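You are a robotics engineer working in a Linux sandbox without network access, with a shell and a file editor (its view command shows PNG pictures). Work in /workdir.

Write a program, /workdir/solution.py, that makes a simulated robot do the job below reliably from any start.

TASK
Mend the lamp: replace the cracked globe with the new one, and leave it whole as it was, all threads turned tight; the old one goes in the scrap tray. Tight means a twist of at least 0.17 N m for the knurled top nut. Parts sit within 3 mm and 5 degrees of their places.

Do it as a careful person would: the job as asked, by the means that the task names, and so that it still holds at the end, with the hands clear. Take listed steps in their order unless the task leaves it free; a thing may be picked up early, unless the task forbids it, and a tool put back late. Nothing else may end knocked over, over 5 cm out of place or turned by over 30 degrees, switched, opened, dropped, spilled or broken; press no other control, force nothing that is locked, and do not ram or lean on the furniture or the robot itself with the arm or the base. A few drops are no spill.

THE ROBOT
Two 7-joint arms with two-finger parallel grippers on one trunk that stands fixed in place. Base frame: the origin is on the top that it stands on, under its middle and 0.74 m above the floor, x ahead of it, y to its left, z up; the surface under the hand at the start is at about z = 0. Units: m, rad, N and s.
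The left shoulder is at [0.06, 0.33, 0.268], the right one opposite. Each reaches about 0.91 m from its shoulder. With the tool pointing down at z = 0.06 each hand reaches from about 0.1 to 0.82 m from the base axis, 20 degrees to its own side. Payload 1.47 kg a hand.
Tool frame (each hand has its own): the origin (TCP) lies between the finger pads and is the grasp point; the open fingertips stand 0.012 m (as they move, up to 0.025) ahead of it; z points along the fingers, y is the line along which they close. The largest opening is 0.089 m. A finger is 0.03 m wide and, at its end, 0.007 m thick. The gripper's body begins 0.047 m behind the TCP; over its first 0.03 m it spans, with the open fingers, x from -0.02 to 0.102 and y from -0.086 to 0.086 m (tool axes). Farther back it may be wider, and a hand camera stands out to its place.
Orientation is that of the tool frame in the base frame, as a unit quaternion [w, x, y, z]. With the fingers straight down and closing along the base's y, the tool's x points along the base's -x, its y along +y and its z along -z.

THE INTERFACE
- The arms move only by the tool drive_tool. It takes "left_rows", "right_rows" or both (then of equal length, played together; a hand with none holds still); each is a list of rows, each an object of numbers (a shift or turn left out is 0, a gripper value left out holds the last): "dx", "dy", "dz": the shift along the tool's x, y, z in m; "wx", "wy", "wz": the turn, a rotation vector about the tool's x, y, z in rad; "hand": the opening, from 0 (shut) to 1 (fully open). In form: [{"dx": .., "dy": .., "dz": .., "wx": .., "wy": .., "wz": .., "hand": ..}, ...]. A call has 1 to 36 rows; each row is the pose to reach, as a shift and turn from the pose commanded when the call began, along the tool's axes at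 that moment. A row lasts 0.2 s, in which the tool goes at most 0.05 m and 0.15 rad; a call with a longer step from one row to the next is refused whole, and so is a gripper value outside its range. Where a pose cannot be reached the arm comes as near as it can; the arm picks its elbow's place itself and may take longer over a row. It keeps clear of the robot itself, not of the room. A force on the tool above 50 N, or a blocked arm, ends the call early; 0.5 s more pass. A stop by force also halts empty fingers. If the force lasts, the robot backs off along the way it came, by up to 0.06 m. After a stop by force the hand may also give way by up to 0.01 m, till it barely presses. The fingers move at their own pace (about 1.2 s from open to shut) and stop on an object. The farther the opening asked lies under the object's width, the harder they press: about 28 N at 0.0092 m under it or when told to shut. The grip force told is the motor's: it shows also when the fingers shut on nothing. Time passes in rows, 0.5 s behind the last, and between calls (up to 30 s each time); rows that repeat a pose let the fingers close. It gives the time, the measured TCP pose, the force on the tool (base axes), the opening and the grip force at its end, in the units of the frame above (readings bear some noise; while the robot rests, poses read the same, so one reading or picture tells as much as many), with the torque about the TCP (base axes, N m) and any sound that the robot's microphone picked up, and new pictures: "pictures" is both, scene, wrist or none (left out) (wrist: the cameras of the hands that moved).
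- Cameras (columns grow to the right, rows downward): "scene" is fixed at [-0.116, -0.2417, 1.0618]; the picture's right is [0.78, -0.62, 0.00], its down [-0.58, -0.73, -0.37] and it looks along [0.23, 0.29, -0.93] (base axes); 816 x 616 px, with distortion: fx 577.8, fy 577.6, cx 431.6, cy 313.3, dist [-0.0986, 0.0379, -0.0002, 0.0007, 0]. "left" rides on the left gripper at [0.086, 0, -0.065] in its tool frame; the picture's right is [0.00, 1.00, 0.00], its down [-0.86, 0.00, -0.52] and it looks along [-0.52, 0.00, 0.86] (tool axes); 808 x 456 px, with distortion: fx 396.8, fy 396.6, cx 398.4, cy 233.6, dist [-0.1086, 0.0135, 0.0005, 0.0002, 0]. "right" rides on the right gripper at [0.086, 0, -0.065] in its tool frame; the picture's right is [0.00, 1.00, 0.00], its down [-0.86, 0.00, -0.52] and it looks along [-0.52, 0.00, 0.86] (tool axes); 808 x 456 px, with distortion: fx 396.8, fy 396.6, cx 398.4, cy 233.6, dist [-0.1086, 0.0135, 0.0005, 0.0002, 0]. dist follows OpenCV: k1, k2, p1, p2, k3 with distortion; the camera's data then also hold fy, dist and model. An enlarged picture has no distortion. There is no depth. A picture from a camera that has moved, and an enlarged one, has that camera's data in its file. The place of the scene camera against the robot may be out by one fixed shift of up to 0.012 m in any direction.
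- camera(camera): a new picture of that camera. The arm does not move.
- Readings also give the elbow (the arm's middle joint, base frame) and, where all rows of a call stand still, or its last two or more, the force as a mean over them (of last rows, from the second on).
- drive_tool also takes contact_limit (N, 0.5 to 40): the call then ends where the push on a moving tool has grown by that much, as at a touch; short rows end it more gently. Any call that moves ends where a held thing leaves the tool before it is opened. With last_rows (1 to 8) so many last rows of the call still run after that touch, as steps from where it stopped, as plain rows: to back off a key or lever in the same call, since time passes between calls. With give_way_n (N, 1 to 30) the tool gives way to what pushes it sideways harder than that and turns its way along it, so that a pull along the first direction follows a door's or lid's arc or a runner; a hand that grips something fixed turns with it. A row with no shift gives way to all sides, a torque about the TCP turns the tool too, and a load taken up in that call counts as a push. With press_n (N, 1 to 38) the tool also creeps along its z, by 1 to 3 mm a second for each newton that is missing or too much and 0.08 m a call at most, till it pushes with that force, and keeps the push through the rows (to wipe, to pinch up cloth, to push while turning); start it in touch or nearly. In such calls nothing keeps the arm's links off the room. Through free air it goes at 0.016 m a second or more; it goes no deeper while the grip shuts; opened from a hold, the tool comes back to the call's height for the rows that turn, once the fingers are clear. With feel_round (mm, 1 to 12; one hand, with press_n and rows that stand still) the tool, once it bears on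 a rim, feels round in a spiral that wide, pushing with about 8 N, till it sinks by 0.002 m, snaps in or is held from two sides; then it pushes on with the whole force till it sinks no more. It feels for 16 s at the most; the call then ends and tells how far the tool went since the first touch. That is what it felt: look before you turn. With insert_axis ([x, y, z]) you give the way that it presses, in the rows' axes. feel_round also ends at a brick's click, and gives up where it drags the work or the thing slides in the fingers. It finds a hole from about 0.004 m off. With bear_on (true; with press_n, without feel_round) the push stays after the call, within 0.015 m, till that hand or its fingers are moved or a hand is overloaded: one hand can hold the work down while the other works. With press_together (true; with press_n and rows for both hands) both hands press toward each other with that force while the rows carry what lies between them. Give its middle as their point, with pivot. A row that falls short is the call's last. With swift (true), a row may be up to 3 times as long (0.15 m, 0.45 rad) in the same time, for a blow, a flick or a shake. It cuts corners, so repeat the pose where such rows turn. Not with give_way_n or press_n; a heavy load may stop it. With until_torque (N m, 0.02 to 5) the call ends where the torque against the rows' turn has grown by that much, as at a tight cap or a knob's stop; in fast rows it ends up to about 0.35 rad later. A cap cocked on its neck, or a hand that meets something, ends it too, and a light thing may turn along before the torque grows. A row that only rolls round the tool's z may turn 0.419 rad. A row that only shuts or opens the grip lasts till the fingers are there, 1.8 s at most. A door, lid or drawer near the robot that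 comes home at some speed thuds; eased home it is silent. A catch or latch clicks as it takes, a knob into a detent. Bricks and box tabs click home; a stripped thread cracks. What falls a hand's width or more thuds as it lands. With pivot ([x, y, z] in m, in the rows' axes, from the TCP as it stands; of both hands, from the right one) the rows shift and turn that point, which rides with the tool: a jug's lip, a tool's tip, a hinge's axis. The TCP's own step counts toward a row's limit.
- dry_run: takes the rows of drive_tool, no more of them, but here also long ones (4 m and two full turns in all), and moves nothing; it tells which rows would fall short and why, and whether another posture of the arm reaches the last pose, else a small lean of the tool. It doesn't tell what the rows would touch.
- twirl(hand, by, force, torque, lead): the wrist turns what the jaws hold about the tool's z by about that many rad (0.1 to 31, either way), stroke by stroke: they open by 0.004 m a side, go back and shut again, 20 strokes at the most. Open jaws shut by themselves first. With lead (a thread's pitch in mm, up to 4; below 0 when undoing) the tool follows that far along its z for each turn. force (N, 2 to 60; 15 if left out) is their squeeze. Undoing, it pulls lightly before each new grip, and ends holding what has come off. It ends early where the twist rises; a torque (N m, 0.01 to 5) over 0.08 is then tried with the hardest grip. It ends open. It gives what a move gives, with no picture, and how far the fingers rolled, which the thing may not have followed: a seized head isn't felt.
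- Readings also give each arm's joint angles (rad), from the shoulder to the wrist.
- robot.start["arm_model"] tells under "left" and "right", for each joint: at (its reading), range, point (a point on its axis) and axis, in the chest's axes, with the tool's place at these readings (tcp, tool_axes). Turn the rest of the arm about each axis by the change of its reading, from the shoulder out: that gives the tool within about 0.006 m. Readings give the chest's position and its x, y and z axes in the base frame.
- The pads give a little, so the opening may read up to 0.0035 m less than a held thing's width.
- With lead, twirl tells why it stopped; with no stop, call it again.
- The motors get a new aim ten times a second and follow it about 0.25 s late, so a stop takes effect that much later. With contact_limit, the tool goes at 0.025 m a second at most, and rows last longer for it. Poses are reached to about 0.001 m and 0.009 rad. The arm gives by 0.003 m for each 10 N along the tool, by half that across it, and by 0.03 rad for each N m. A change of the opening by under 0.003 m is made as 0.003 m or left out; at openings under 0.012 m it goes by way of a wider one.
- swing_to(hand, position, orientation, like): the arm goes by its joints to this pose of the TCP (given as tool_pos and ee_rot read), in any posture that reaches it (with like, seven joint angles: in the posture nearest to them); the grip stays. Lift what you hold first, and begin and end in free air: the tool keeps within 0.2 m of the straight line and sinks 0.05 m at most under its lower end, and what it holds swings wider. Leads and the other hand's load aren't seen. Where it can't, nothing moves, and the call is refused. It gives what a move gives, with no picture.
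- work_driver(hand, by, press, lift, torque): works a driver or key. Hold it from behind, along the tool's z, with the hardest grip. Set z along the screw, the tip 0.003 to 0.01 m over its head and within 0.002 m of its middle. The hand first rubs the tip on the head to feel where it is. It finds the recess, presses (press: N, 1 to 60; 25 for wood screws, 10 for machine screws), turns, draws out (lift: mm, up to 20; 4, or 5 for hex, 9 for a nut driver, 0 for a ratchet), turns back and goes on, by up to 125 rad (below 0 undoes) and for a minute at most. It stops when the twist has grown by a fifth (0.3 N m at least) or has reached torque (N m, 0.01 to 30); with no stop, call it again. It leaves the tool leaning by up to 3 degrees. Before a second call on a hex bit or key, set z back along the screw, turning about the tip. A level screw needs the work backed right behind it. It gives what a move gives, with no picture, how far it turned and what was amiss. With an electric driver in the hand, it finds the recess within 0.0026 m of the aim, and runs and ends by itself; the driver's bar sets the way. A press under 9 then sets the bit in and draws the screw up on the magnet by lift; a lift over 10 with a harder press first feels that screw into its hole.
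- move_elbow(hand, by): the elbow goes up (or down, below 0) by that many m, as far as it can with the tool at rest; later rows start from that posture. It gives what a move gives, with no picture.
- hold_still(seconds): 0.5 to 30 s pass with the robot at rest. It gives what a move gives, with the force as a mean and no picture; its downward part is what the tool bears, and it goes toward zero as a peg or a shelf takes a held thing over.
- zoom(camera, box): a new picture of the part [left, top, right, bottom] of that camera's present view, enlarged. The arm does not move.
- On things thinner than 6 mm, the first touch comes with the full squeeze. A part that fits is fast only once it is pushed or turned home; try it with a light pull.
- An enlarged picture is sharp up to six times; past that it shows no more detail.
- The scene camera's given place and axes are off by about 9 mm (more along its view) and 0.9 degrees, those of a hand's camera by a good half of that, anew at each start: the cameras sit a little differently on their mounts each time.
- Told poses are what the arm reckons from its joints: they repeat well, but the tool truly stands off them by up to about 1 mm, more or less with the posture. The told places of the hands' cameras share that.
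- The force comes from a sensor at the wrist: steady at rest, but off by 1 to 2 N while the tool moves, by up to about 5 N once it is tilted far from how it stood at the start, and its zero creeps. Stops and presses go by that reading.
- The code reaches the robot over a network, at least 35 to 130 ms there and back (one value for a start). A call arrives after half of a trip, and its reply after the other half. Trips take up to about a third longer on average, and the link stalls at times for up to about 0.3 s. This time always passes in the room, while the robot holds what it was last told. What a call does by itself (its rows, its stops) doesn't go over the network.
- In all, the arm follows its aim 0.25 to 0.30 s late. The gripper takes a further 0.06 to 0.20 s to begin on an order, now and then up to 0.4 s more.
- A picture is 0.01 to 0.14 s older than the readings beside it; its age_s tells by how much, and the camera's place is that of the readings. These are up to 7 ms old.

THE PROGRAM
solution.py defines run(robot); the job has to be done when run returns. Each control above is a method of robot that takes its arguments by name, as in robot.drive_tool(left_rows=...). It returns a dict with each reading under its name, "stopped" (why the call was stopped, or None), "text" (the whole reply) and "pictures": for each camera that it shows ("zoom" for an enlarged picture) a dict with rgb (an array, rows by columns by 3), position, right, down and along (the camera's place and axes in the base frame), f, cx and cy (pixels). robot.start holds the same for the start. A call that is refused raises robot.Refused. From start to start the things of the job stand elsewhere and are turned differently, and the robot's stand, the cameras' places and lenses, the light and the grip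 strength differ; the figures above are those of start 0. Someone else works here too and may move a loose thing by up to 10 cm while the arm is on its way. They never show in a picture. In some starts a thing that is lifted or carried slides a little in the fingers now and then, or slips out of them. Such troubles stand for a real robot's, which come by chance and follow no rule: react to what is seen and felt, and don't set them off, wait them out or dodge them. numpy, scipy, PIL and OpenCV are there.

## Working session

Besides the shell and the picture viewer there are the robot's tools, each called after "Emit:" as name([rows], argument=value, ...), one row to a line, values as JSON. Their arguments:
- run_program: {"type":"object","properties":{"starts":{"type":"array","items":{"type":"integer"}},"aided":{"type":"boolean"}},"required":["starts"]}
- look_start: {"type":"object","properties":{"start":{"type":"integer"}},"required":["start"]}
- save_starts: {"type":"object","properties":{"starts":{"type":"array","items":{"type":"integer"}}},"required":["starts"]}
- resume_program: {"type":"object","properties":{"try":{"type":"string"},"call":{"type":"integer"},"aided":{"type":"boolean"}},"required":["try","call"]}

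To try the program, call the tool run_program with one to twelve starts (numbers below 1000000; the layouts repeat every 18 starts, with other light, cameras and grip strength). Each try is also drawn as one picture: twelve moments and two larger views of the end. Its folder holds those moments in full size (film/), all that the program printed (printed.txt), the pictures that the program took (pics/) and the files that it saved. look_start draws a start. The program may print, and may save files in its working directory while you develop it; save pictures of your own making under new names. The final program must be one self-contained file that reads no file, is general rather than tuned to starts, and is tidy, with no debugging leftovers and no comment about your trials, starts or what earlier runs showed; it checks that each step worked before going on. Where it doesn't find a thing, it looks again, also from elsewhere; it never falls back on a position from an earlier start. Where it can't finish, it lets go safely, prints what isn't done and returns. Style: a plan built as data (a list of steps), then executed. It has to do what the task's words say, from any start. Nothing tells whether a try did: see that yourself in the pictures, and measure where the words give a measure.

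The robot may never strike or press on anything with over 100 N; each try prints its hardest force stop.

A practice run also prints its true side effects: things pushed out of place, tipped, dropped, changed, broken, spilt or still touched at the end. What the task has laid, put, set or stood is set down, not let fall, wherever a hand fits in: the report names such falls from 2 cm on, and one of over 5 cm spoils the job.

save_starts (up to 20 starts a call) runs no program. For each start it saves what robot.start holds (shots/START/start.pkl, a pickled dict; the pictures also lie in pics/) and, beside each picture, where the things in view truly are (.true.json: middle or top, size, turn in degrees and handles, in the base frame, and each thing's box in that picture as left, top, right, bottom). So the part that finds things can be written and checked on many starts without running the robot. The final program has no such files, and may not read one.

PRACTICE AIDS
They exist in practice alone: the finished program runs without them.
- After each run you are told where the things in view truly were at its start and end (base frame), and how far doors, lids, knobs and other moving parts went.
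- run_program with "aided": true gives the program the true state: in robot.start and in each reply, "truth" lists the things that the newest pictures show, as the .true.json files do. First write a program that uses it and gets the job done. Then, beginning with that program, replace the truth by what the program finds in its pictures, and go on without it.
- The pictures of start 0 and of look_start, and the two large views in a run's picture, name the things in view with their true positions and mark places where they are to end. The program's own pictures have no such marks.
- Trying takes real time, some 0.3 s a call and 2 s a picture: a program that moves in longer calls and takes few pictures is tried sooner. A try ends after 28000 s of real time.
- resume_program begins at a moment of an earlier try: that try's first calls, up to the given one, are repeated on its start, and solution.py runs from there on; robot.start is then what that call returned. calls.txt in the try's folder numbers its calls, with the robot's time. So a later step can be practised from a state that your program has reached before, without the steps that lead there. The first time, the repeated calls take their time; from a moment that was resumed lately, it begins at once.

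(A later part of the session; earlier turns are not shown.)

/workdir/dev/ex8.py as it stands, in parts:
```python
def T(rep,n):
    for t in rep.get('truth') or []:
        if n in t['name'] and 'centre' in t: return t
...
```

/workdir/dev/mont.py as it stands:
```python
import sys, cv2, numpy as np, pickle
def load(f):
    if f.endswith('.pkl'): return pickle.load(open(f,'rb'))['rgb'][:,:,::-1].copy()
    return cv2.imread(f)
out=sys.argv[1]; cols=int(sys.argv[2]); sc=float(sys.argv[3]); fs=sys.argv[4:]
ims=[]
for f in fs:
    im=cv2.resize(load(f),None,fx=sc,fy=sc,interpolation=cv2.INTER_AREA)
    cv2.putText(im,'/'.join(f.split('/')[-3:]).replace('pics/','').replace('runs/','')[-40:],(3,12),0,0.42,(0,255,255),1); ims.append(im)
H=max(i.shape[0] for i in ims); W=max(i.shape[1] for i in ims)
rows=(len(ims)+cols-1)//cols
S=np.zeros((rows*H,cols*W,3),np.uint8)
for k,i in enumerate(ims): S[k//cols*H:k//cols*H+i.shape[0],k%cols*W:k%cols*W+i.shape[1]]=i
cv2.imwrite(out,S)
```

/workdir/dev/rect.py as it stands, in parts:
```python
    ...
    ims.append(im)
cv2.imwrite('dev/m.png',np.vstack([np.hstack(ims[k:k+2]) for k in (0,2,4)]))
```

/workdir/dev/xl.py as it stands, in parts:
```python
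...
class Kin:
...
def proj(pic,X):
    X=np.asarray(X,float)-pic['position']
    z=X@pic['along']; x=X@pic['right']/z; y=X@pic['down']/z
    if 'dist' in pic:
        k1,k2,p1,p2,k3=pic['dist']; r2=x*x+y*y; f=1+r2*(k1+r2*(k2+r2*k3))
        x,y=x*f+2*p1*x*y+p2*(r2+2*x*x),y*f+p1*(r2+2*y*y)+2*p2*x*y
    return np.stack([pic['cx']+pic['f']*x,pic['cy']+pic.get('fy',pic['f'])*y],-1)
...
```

```bash
cd /workdir; cat > dev/hull.py <<'E'
import pickle,numpy as np,sys,glob,cv2
sys.path.insert(0,'dev')
from xl import *
def frames(k,q):
    R=np.eye(3); t=np.zeros(3); out=[(R,t)]
    for i in range(7):
        Ri=Rot.from_rotvec(k.ax[i]*(q[i]-k.at[i])).as_matrix()
        t=t+R@(k.pt[i]-Ri@k.pt[i]); R=R@Ri; out.append((R,t))
    return out
h=0.006
zr=[(0,0.2),(0.12,0.36),(0.18,0.5),(0.4,0.66),(0.46,0.8),(0.66,1.0),(0.82,1.04),(0.94,1.19)]
xs=np.arange(-0.23,0.15,h); ys=np.arange(-0.15,0.15,h)
G=[np.stack(np.meshgrid(xs,ys,np.arange(a,b,h),indexing='ij'),-1) for a,b in zr]
cnt=[np.zeros(g.shape[:3]) for g in G]; tot=[np.zeros(g.shape[:3]) for g in G]
mg=np.stack(np.meshgrid(np.arange(-0.35,0.12,h),np.arange(-0.16,0.16,h),np.arange(0,0.95,h),indexing='ij'),-1); mc=np.zeros(mg.shape[:3]); mt=mc.copy()
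def acc(pic,wood,X,c,t):
    d=(X-pic['position']); z=d@np.array(pic['along']); rr=((d@np.array(pic['right']))**2+(d@np.array(pic['down']))**2)/z**2
    uv=np.round(proj(pic,X)).astype(int); H,W=wood.shape
    ok=(z>0.03)&(rr<1.6)&(uv[...,0]>=0)&(uv[...,0]<W)&(uv[...,1]>=0)&(uv[...,1]<H)
    t+=ok; c[ok]+=wood[uv[...,1][ok],uv[...,0][ok]]
for f in sorted(glob.glob('shots/*/start.pkl')):
    st=pickle.load(open(f,'rb'))
    for cam,pic in st['pictures'].items():
        im=cv2.GaussianBlur(pic['rgb'].astype(np.float32),(0,0),1.2)+4
        wood=(np.log(im[...,0]/im[...,2])>0.22)
        acc(pic,wood,mg,mc,mt)
        for side in ('left','right'):
            if side==cam: continue
            k=Kin(st,side); F0=frames(k,np.zeros(7)); off=np.array([0.06,0.33 if side=='left' else -0.33,0])
            for i in range(8):
                R,t=F0[i]; X=(G[i]+off-t)@R
                acc(pic,wood,X,cnt[i],tot[i])
pickle.dump((xs,ys,zr,cnt,tot,mc,mt),open('dev/hull.pkl','wb'))
E
time python3 dev/hull.py
cat > dev/hull2.py <<'E'
import pickle,numpy as np,cv2
xs,ys,zr,cnt,tot,mc,mt=pickle.load(open('dev/hull.pkl','rb')); h=0.006; S=5
def panel(fr,x0,z0,ax):
    im=cv2.resize((np.clip(1-fr/0.2,0,1).max(ax).T[::-1]*255).astype(np.uint8),None,fx=S,fy=S,interpolation=cv2.INTER_NEAREST); im=cv2.cvtColor(im,8)
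    for v in np.arange(-0.35,1.3,0.05):
        c=int((v-x0)/h*S+S/2); r=im.shape[0]-int((v-z0)/h*S+S/2)
        cv2.line(im,(c,0),(c,im.shape[0]),(0,0,255) if abs(v)<1e-6 else (255,128,0),1); cv2.line(im,(0,r),(im.shape[1],r),(255,128,0),1); cv2.putText(im,'%.2f'%v,(0,r),0,0.35,(0,255,0))
    return im
P=[]
for i in range(8):
    fr=cnt[i]/np.maximum(tot[i],1); fr[tot[i]<5]=1
    p=np.hstack([panel(fr,xs[0],zr[i][0],1),panel(fr,ys[0],zr[i][0],0)]); cv2.putText(p,'link %d'%i,(60,15),0,0.6,(0,255,255),2)
    P.append(np.vstack([p,np.zeros((300-p.shape[0],p.shape[1],3),np.uint8)]))
cv2.imwrite('dev/m.png',np.hstack([np.vstack(P[:4]),np.vstack(P[4:])]))
fr=mc/np.maximum(mt,1); fr[mt<4]=1
cv2.imwrite('dev/m2.png',np.hstack([panel(fr,-0.35,0,1),panel(fr,-0.16,0,0)]))
E
python3 dev/hull2.py
```

```text
/workdir/dev/hull.py:18: RuntimeWarning: invalid value encountered in cast
  uv=np.round(proj(pic,X)).astype(int); H,W=wood.shape

real	0m15.043s
user	0m13.286s
sys	0m1.901s
```

View /workdir/dev/m.png

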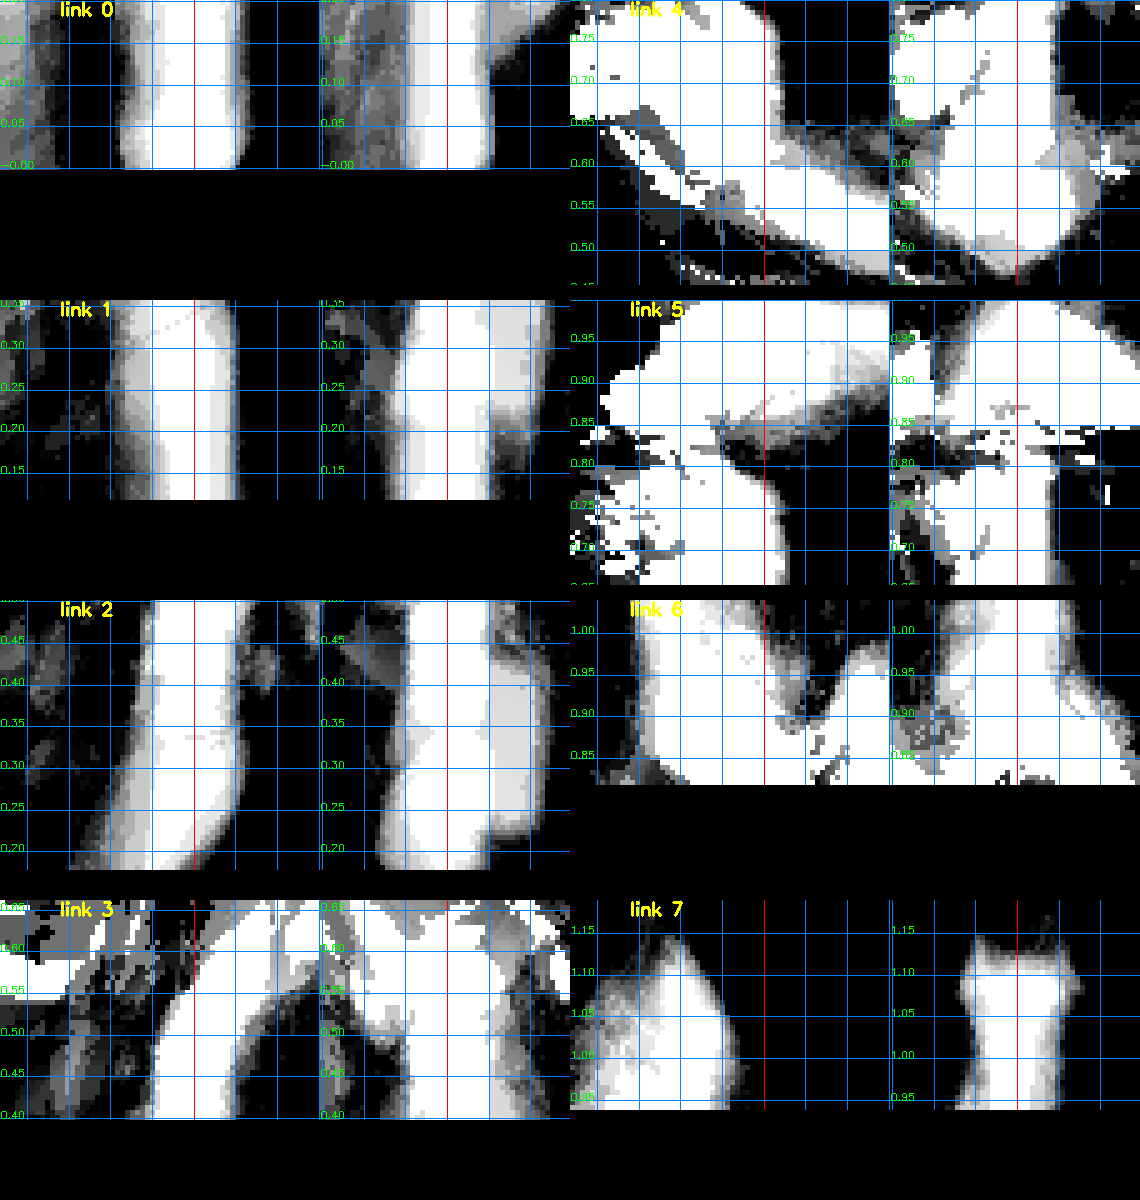

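View /workdir/dev/m2.png

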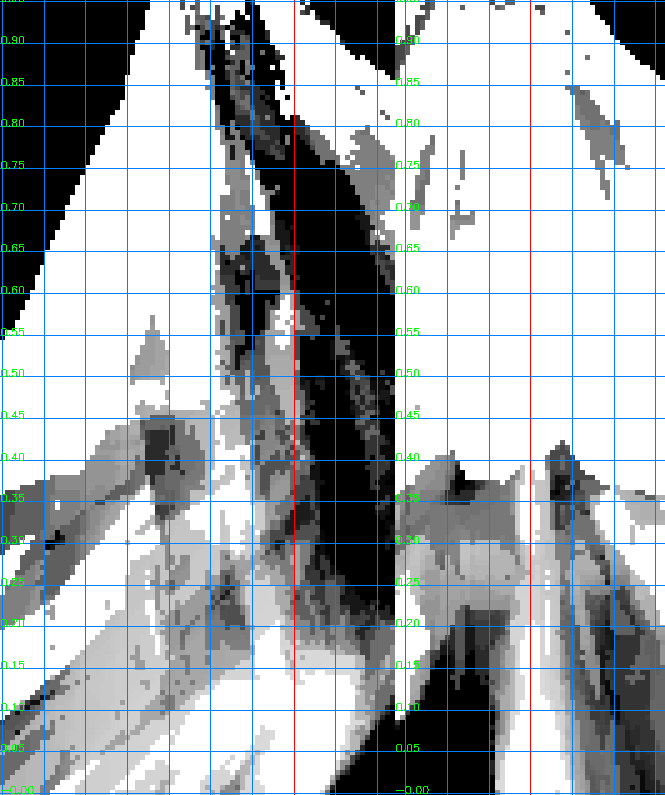

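```bash
cd /workdir; cat > dev/caps.py <<'E'
import pickle,numpy as np,sys,glob,cv2
sys.path.insert(0,'dev')
from xl import *
def frames(k,q):
    R=np.eye(3); t=np.zeros(3); out=[(R,t)]
    for i in range(7):
        Ri=Rot.from_rotvec(k.ax[i]*(q[i]-k.at[i])).as_matrix()
        t=t+R@(k.pt[i]-Ri@k.pt[i]); R=R@Ri; out.append((R,t))
    return out
C=[(0,(0,0,.03),(0,0,.16),.055),
(1,(0,0,.16),(0,0,.268),.05),(1,(0,-.005,.268),(0,.07,.268),.05),
(2,(0,.07,.268),(0,.07,.385),.048),(2,(0,.07,.385),(0,0,.385),.048),(2,(0,0,.385),(0,0,.47),.048),
(3,(0,0,.47),(.0525,0,.561),.048),(3,(.0525,.01,.561),(.0525,-.055,.561),.045),
(4,(.0525,-.055,.561),(-.025,-.05,.62),.042),(4,(-.025,-.05,.62),(-.025,0,.66),.042),
(5,(-.025,0,.66),(-.025,0,.77),.042),(5,(-.025,0,.77),(-.025,.055,.84),.036),(5,(-.025,.055,.84),(-.025,.055,.903),.036),
(6,(-.025,0,.903),(-.101,0,.903),.042),(6,(-.101,0,.885),(-.101,0,1.0),.042)]
# tool frame
G=[((0,0,-.15),(0,0,-.11),.04),((0,-.03,-.08),(0,.03,-.08),.033),((0,-.066,-.06),(0,.066,-.06),.02),((0,.06,-.05),(0,.05,.0),.014),((0,-.06,-.05),(0,-.05,.0),.014),
((.086,-.012,-.078),(.086,.012,-.078),.02),((.03,0,-.13),(.086,0,-.08),.01)]
M=[((0,0,.02),(0,0,.06),.045),((.02,0,.10),(-.09,0,.11),.03),((-.01,0,.13),(-.13,0,.62),.025),((-.13,0,.62),(-.15,0,.8),.035),((-.12,-.06,.84),(-.12,.06,.84),.05)]
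def draw(im,pic,a,b,r,col):
    m=np.zeros(im.shape[:2],np.uint8)
    for t in np.linspace(0,1,12):
        X=np.array(a)*(1-t)+np.array(b)*t; d=X-pic['position']; z=d@pic['along']
        if z<0.08 or np.linalg.norm(d)/z>1.5: continue
        n=d/np.linalg.norm(d); e1=np.cross(n,pic['right']); e1/=np.linalg.norm(e1); e2=np.cross(n,e1); th=np.linspace(0,6.28,20)[:,None]
        cv2.fillConvexPoly(m,np.round(proj(pic,X+r*(np.cos(th)*e1+np.sin(th)*e2))).astype(np.int32),1)
    return m
out=[]
for s in sys.argv[1:]:
    st=pickle.load(open(f'shots/{s}/start.pkl','rb')); pic=st['pictures']['scene']; im=pic['rgb'][:,:,::-1].copy()
    ms=[]
    for side in ('left','right'):
        k=Kin(st,side); F0=frames(k,np.zeros(7)); off=np.array([0.06,0.33 if side=='left' else -0.33,0]); m=0
        for i,a,b,r in C:
            R,t=F0[i]; m=m|draw(im,pic,(a+off-t)@R,(b+off-t)@R,r,0)
        for a,b,r in G: m=m|draw(im,pic,k.tcp+k.R0@a,k.tcp+k.R0@b,r,0)
        ms.append(m)
    m=0
    for a,b,r in M: m=m|draw(im,pic,a,b,r,0)
    ms.append(m)
    for m,c in zip(ms,[(0,0,255),(255,0,0),(0,255,0)]): cv2.drawContours(im,cv2.findContours(m,cv2.RETR_LIST,1)[0],-1,c,1)
    out.append(im)
cv2.imwrite('dev/m.png',np.vstack([np.hstack(out[i:i+2]) for i in range(0,len(out),2)]))
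E
python3 dev/caps.py 5 0 31 14
```

```text
(no output)
```

View /workdir/dev/m.png

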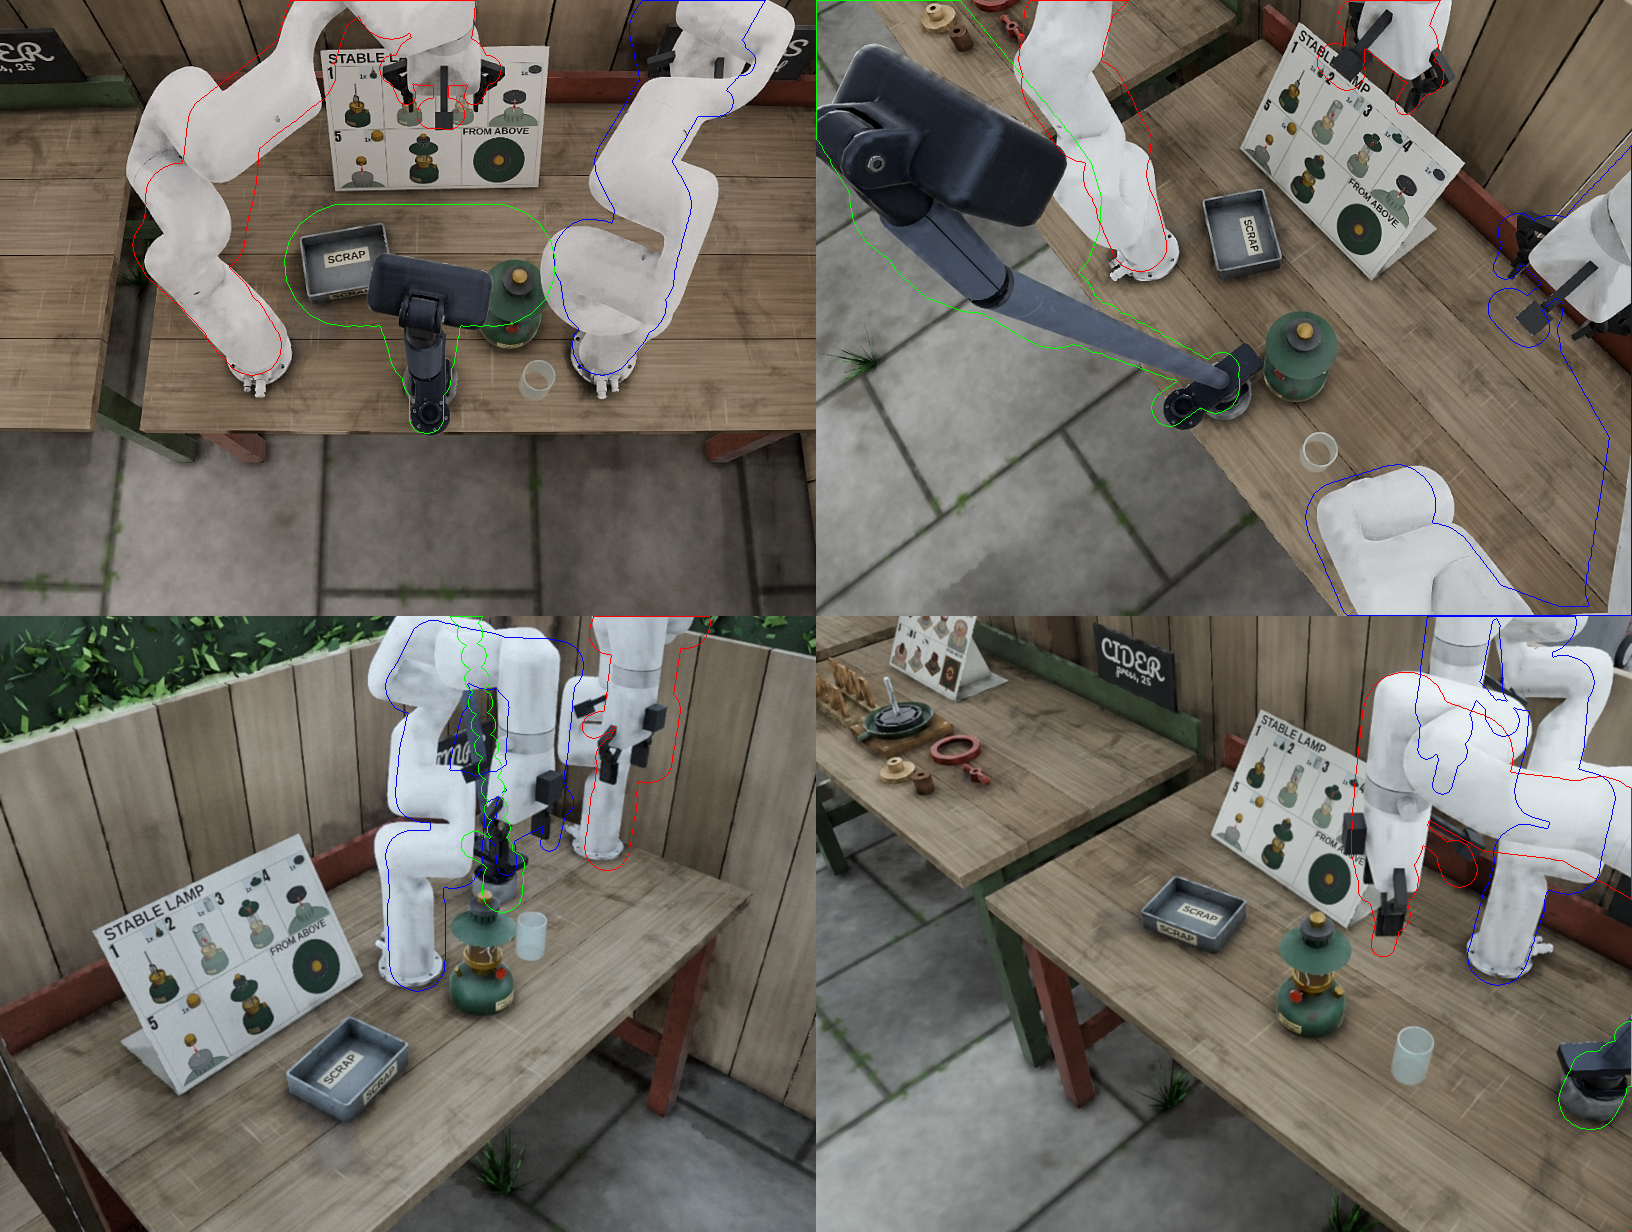

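```bash
cd /workdir; sed -i 's/R,t=F0\[i\]; m=m|draw(im,pic,(a+off-t)@R,(b+off-t)@R,r,0)/R,t=F0[i]; mi=np.array([1,-1 if side=="left" else 1,1]); m=m|draw(im,pic,(a*mi+off-t)@R,(b*mi+off-t)@R,r,0)/' dev/caps.py
python3 - <<'E'
import re
s=open('/workdir/dev/caps.py').read()
s=re.sub(r"M=\[.*\n","M=[((0,0,.02),(0,0,.06),.045),((.04,0,.10),(-.08,0,.10),.028),((-.005,0,.12),(-.115,0,.55),.02),((-.115,0,.55),(-.15,0,.72),.025),((-.135,-.04,.76),(-.135,.04,.76),.035)]\n",s)
s=s.replace("((.086,-.012,-.078),(.086,.012,-.078),.02),((.03,0,-.13),(.086,0,-.08),.01)]","((.088,-.004,-.07),(.088,.004,-.07),.016),((.03,0,-.1),(.086,0,-.075),.008),((-.045,0,-.125),(-.045,0,-.1),.02)]")
open('/workdir/dev/caps.py','w').write(s)
E
python3 dev/caps.py 5 18 29 12
```

```text
(no output)
```

View /workdir/dev/m.png

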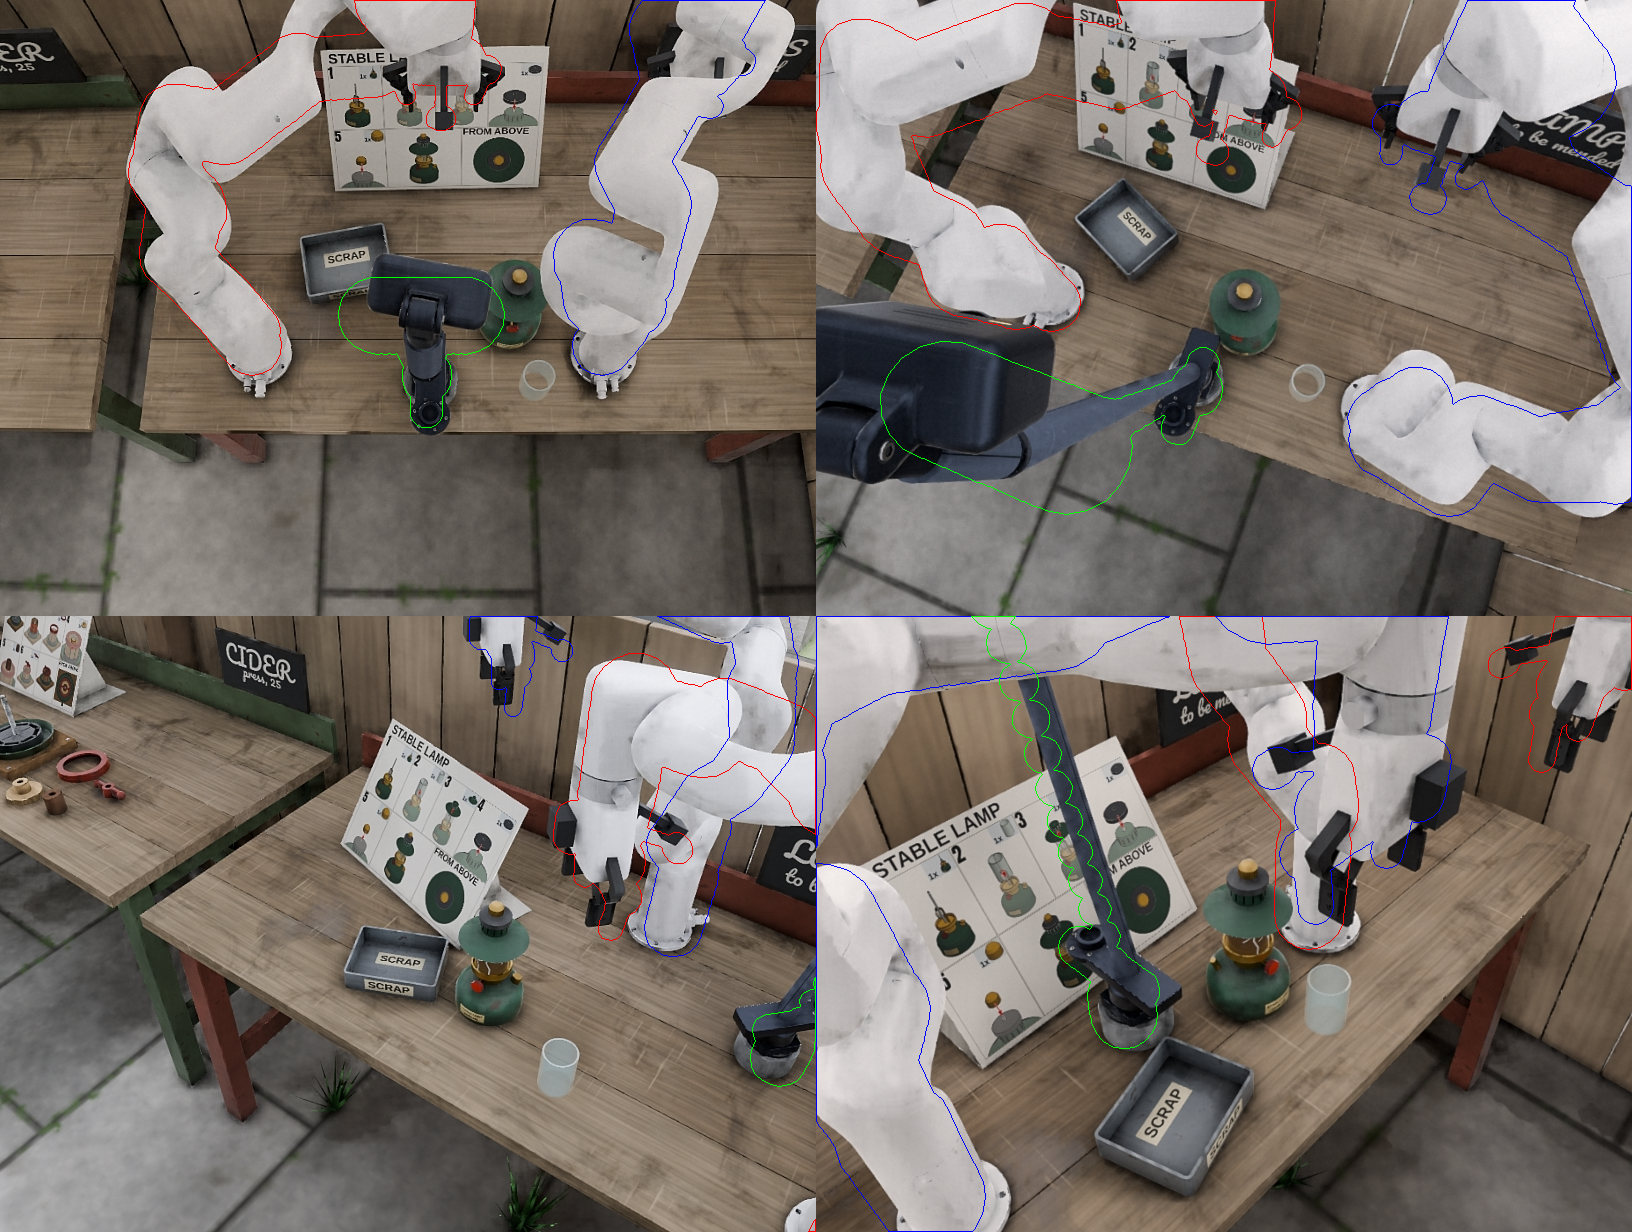

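```bash
cd /workdir; cat > dev/hull3.py <<'E'
import pickle,numpy as np,sys,glob,cv2
sys.path.insert(0,'dev')
from xl import *
from hull_f import frames
h=0.006
zr=[(0,0.2),(0.12,0.36),(0.18,0.5),(0.4,0.66),(0.46,0.8),(0.66,1.0),(0.82,1.04),(0.94,1.19)]
xs=np.arange(-0.23,0.15,h); ys=np.arange(-0.15,0.15,h)
# slices: y-z plane at the link's centre line
def xc(i,z): return [0*z,0*z,0*z,np.interp(z,[.47,.56],[0,.0525]),np.interp(z,[.56,.62],[.0525,-.025]),0*z-.025,0*z-.06,0*z-.101][i]
rows=[]
data=[pickle.load(open(f,'rb')) for f in sorted(glob.glob('shots/*/start.pkl'))]
for side in ('left','right'):
  P=[]
  for i in range(1,7):
    Y,Z=np.meshgrid(np.arange(-.16,.16,.002),np.arange(zr[i][0],zr[i][0]+.34,.002)); G=np.stack([xc(i,Z),Y,Z],-1); c=np.zeros(Y.shape); t=c.copy()
    for st in data:
        pic=st['pictures']['scene']
        if 'wood' not in pic:
            im=cv2.GaussianBlur(pic['rgb'].astype(np.float32),(0,0),1.2)+4; pic['wood']=(np.log(im[...,0]/im[...,2])>0.22)|(im.mean(-1)<120)
        k=Kin(st,side); R,tt=frames(k,np.zeros(7))[i]; X=(G+[0.06,0.33 if side=='left' else -0.33,0]-tt)@R
        uv=np.round(proj(pic,X)).astype(int); H,W=pic['wood'].shape
        ok=((X-pic['position'])@pic['along']>0.1)&(uv[...,0]>=0)&(uv[...,0]<W)&(uv[...,1]>=0)&(uv[...,1]<H)
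        t+=ok; c[ok]+=pic['wood'][uv[...,1][ok],uv[...,0][ok]]
    im=cv2.cvtColor(cv2.resize(((1-c/np.maximum(t,1))*(t>1)*255).astype(np.uint8)[::-1],None,fx=1.6,fy=1.6),8)
    for v in np.arange(-.15,.16,.05): x=int((v+.16)/.002*1.6); cv2.line(im,(x,0),(x,400),(0,0,255) if abs(v)<1e-6 else (255,128,0))
    for v in np.arange(0,1.3,.05): y=im.shape[0]-int((v-zr[i][0])/.002*1.6); cv2.line(im,(0,y),(400,y),(255,128,0)); cv2.putText(im,'%.2f'%v,(0,y),0,.35,(0,255,0))
    cv2.putText(im,'%s %d'%(side,i),(60,15),0,.5,(0,255,255),2); P.append(im[:272,:256])
  rows.append(np.hstack(P))
cv2.imwrite('dev/m.png',np.vstack(rows))
E
cat > dev/hull_f.py <<'E'
from xl import *
def frames(k,q):
    R=np.eye(3); t=np.zeros(3); out=[(R,t)]
    for i in range(7):
        Ri=Rot.from_rotvec(k.ax[i]*(q[i]-k.at[i])).as_matrix()
        t=t+R@(k.pt[i]-Ri@k.pt[i]); R=R@Ri; out.append((R,t))
    return out
E
python3 dev/hull3.py
```

```text
(no output)
```

View /workdir/dev/m.png

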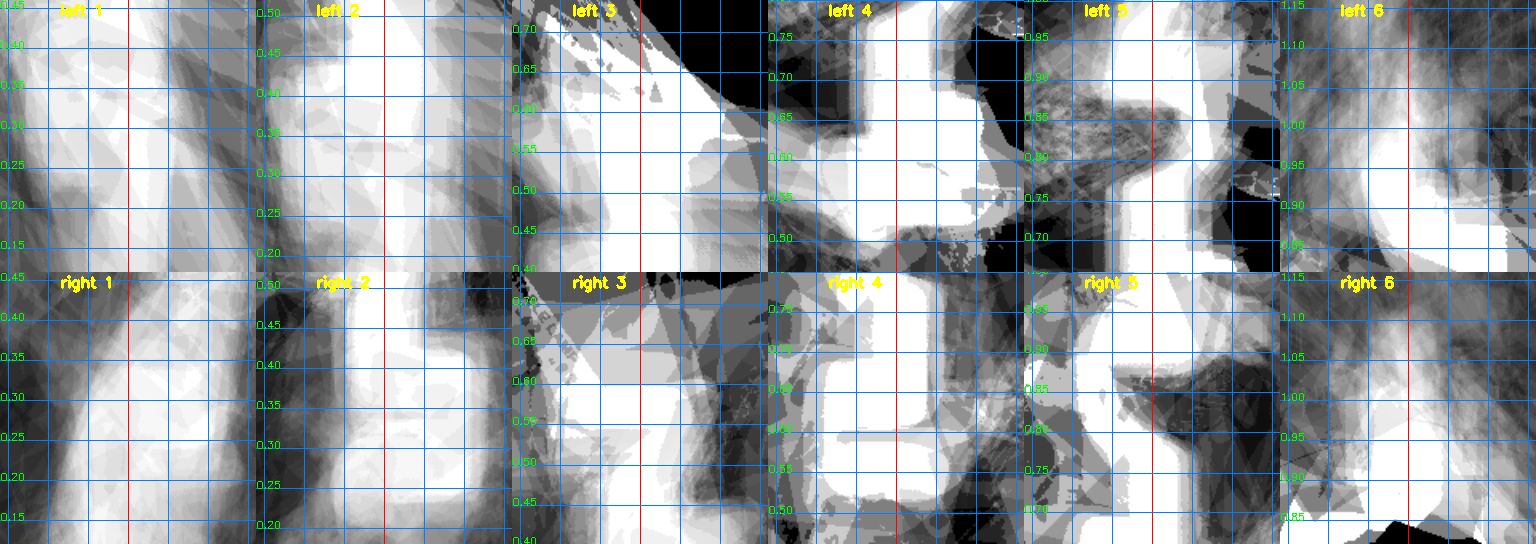

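```bash
cd /workdir; python3 - <<'E'
import pickle,cv2,numpy as np
def L(f): return pickle.load(open(f,'rb'))['rgb'][:,:,::-1]
import glob
fs=['runs/010_start2/snap_right_00_bare_side.pkl','runs/010_start2/snap_right_01_bare_side_z.pkl','runs/010_start2/snap_right_07_new_near_z.pkl','runs/010_start2/snap_right_09_new_placed_z.pkl','runs/010_start2/snap_right_19_cowl_near_z.pkl','runs/010_start2/snap_right_25_nut_near_z.pkl']
ims=[cv2.resize(L(f),(808,456)) for f in fs]
cv2.imwrite('dev/m.png',np.vstack([np.hstack(ims[i:i+2]) for i in (0,2,4)]))
print([L(f).shape for f in fs])
E
ls runs/003_start2/*.pkl runs/004_start2/*.pkl; python3 dev/mont.py dev/m2.png 4 0.5 runs/003_start2/*.pkl runs/004_start2/*.pkl
```

```text
[(456, 808, 3), (455, 808, 3), (455, 808, 3), (455, 808, 3), (455, 808, 3), (455, 808, 3)]
runs/003_start2/snap_right_00_top.pkl
runs/003_start2/snap_right_01_top3.pkl
runs/003_start2/snap_right_02_topz.pkl
runs/003_start2/snap_right_03_side.pkl
runs/003_start2/snap_right_04_sidez.pkl
runs/003_start2/snap_right_05_scenez.pkl
runs/004_start2/snap_right_00_nut_open.pkl
runs/004_start2/snap_right_01_nut_shut.pkl
runs/004_start2/snap_right_02_tw.pkl
runs/004_start2/snap_right_03_tw.pkl
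runs/004_start2/snap_right_04_tw.pkl
runs/004_start2/snap_right_05_tw.pkl
runs/004_start2/snap_right_06_lifted.pkl
runs/004_start2/snap_right_07_liftedz.pkl
```

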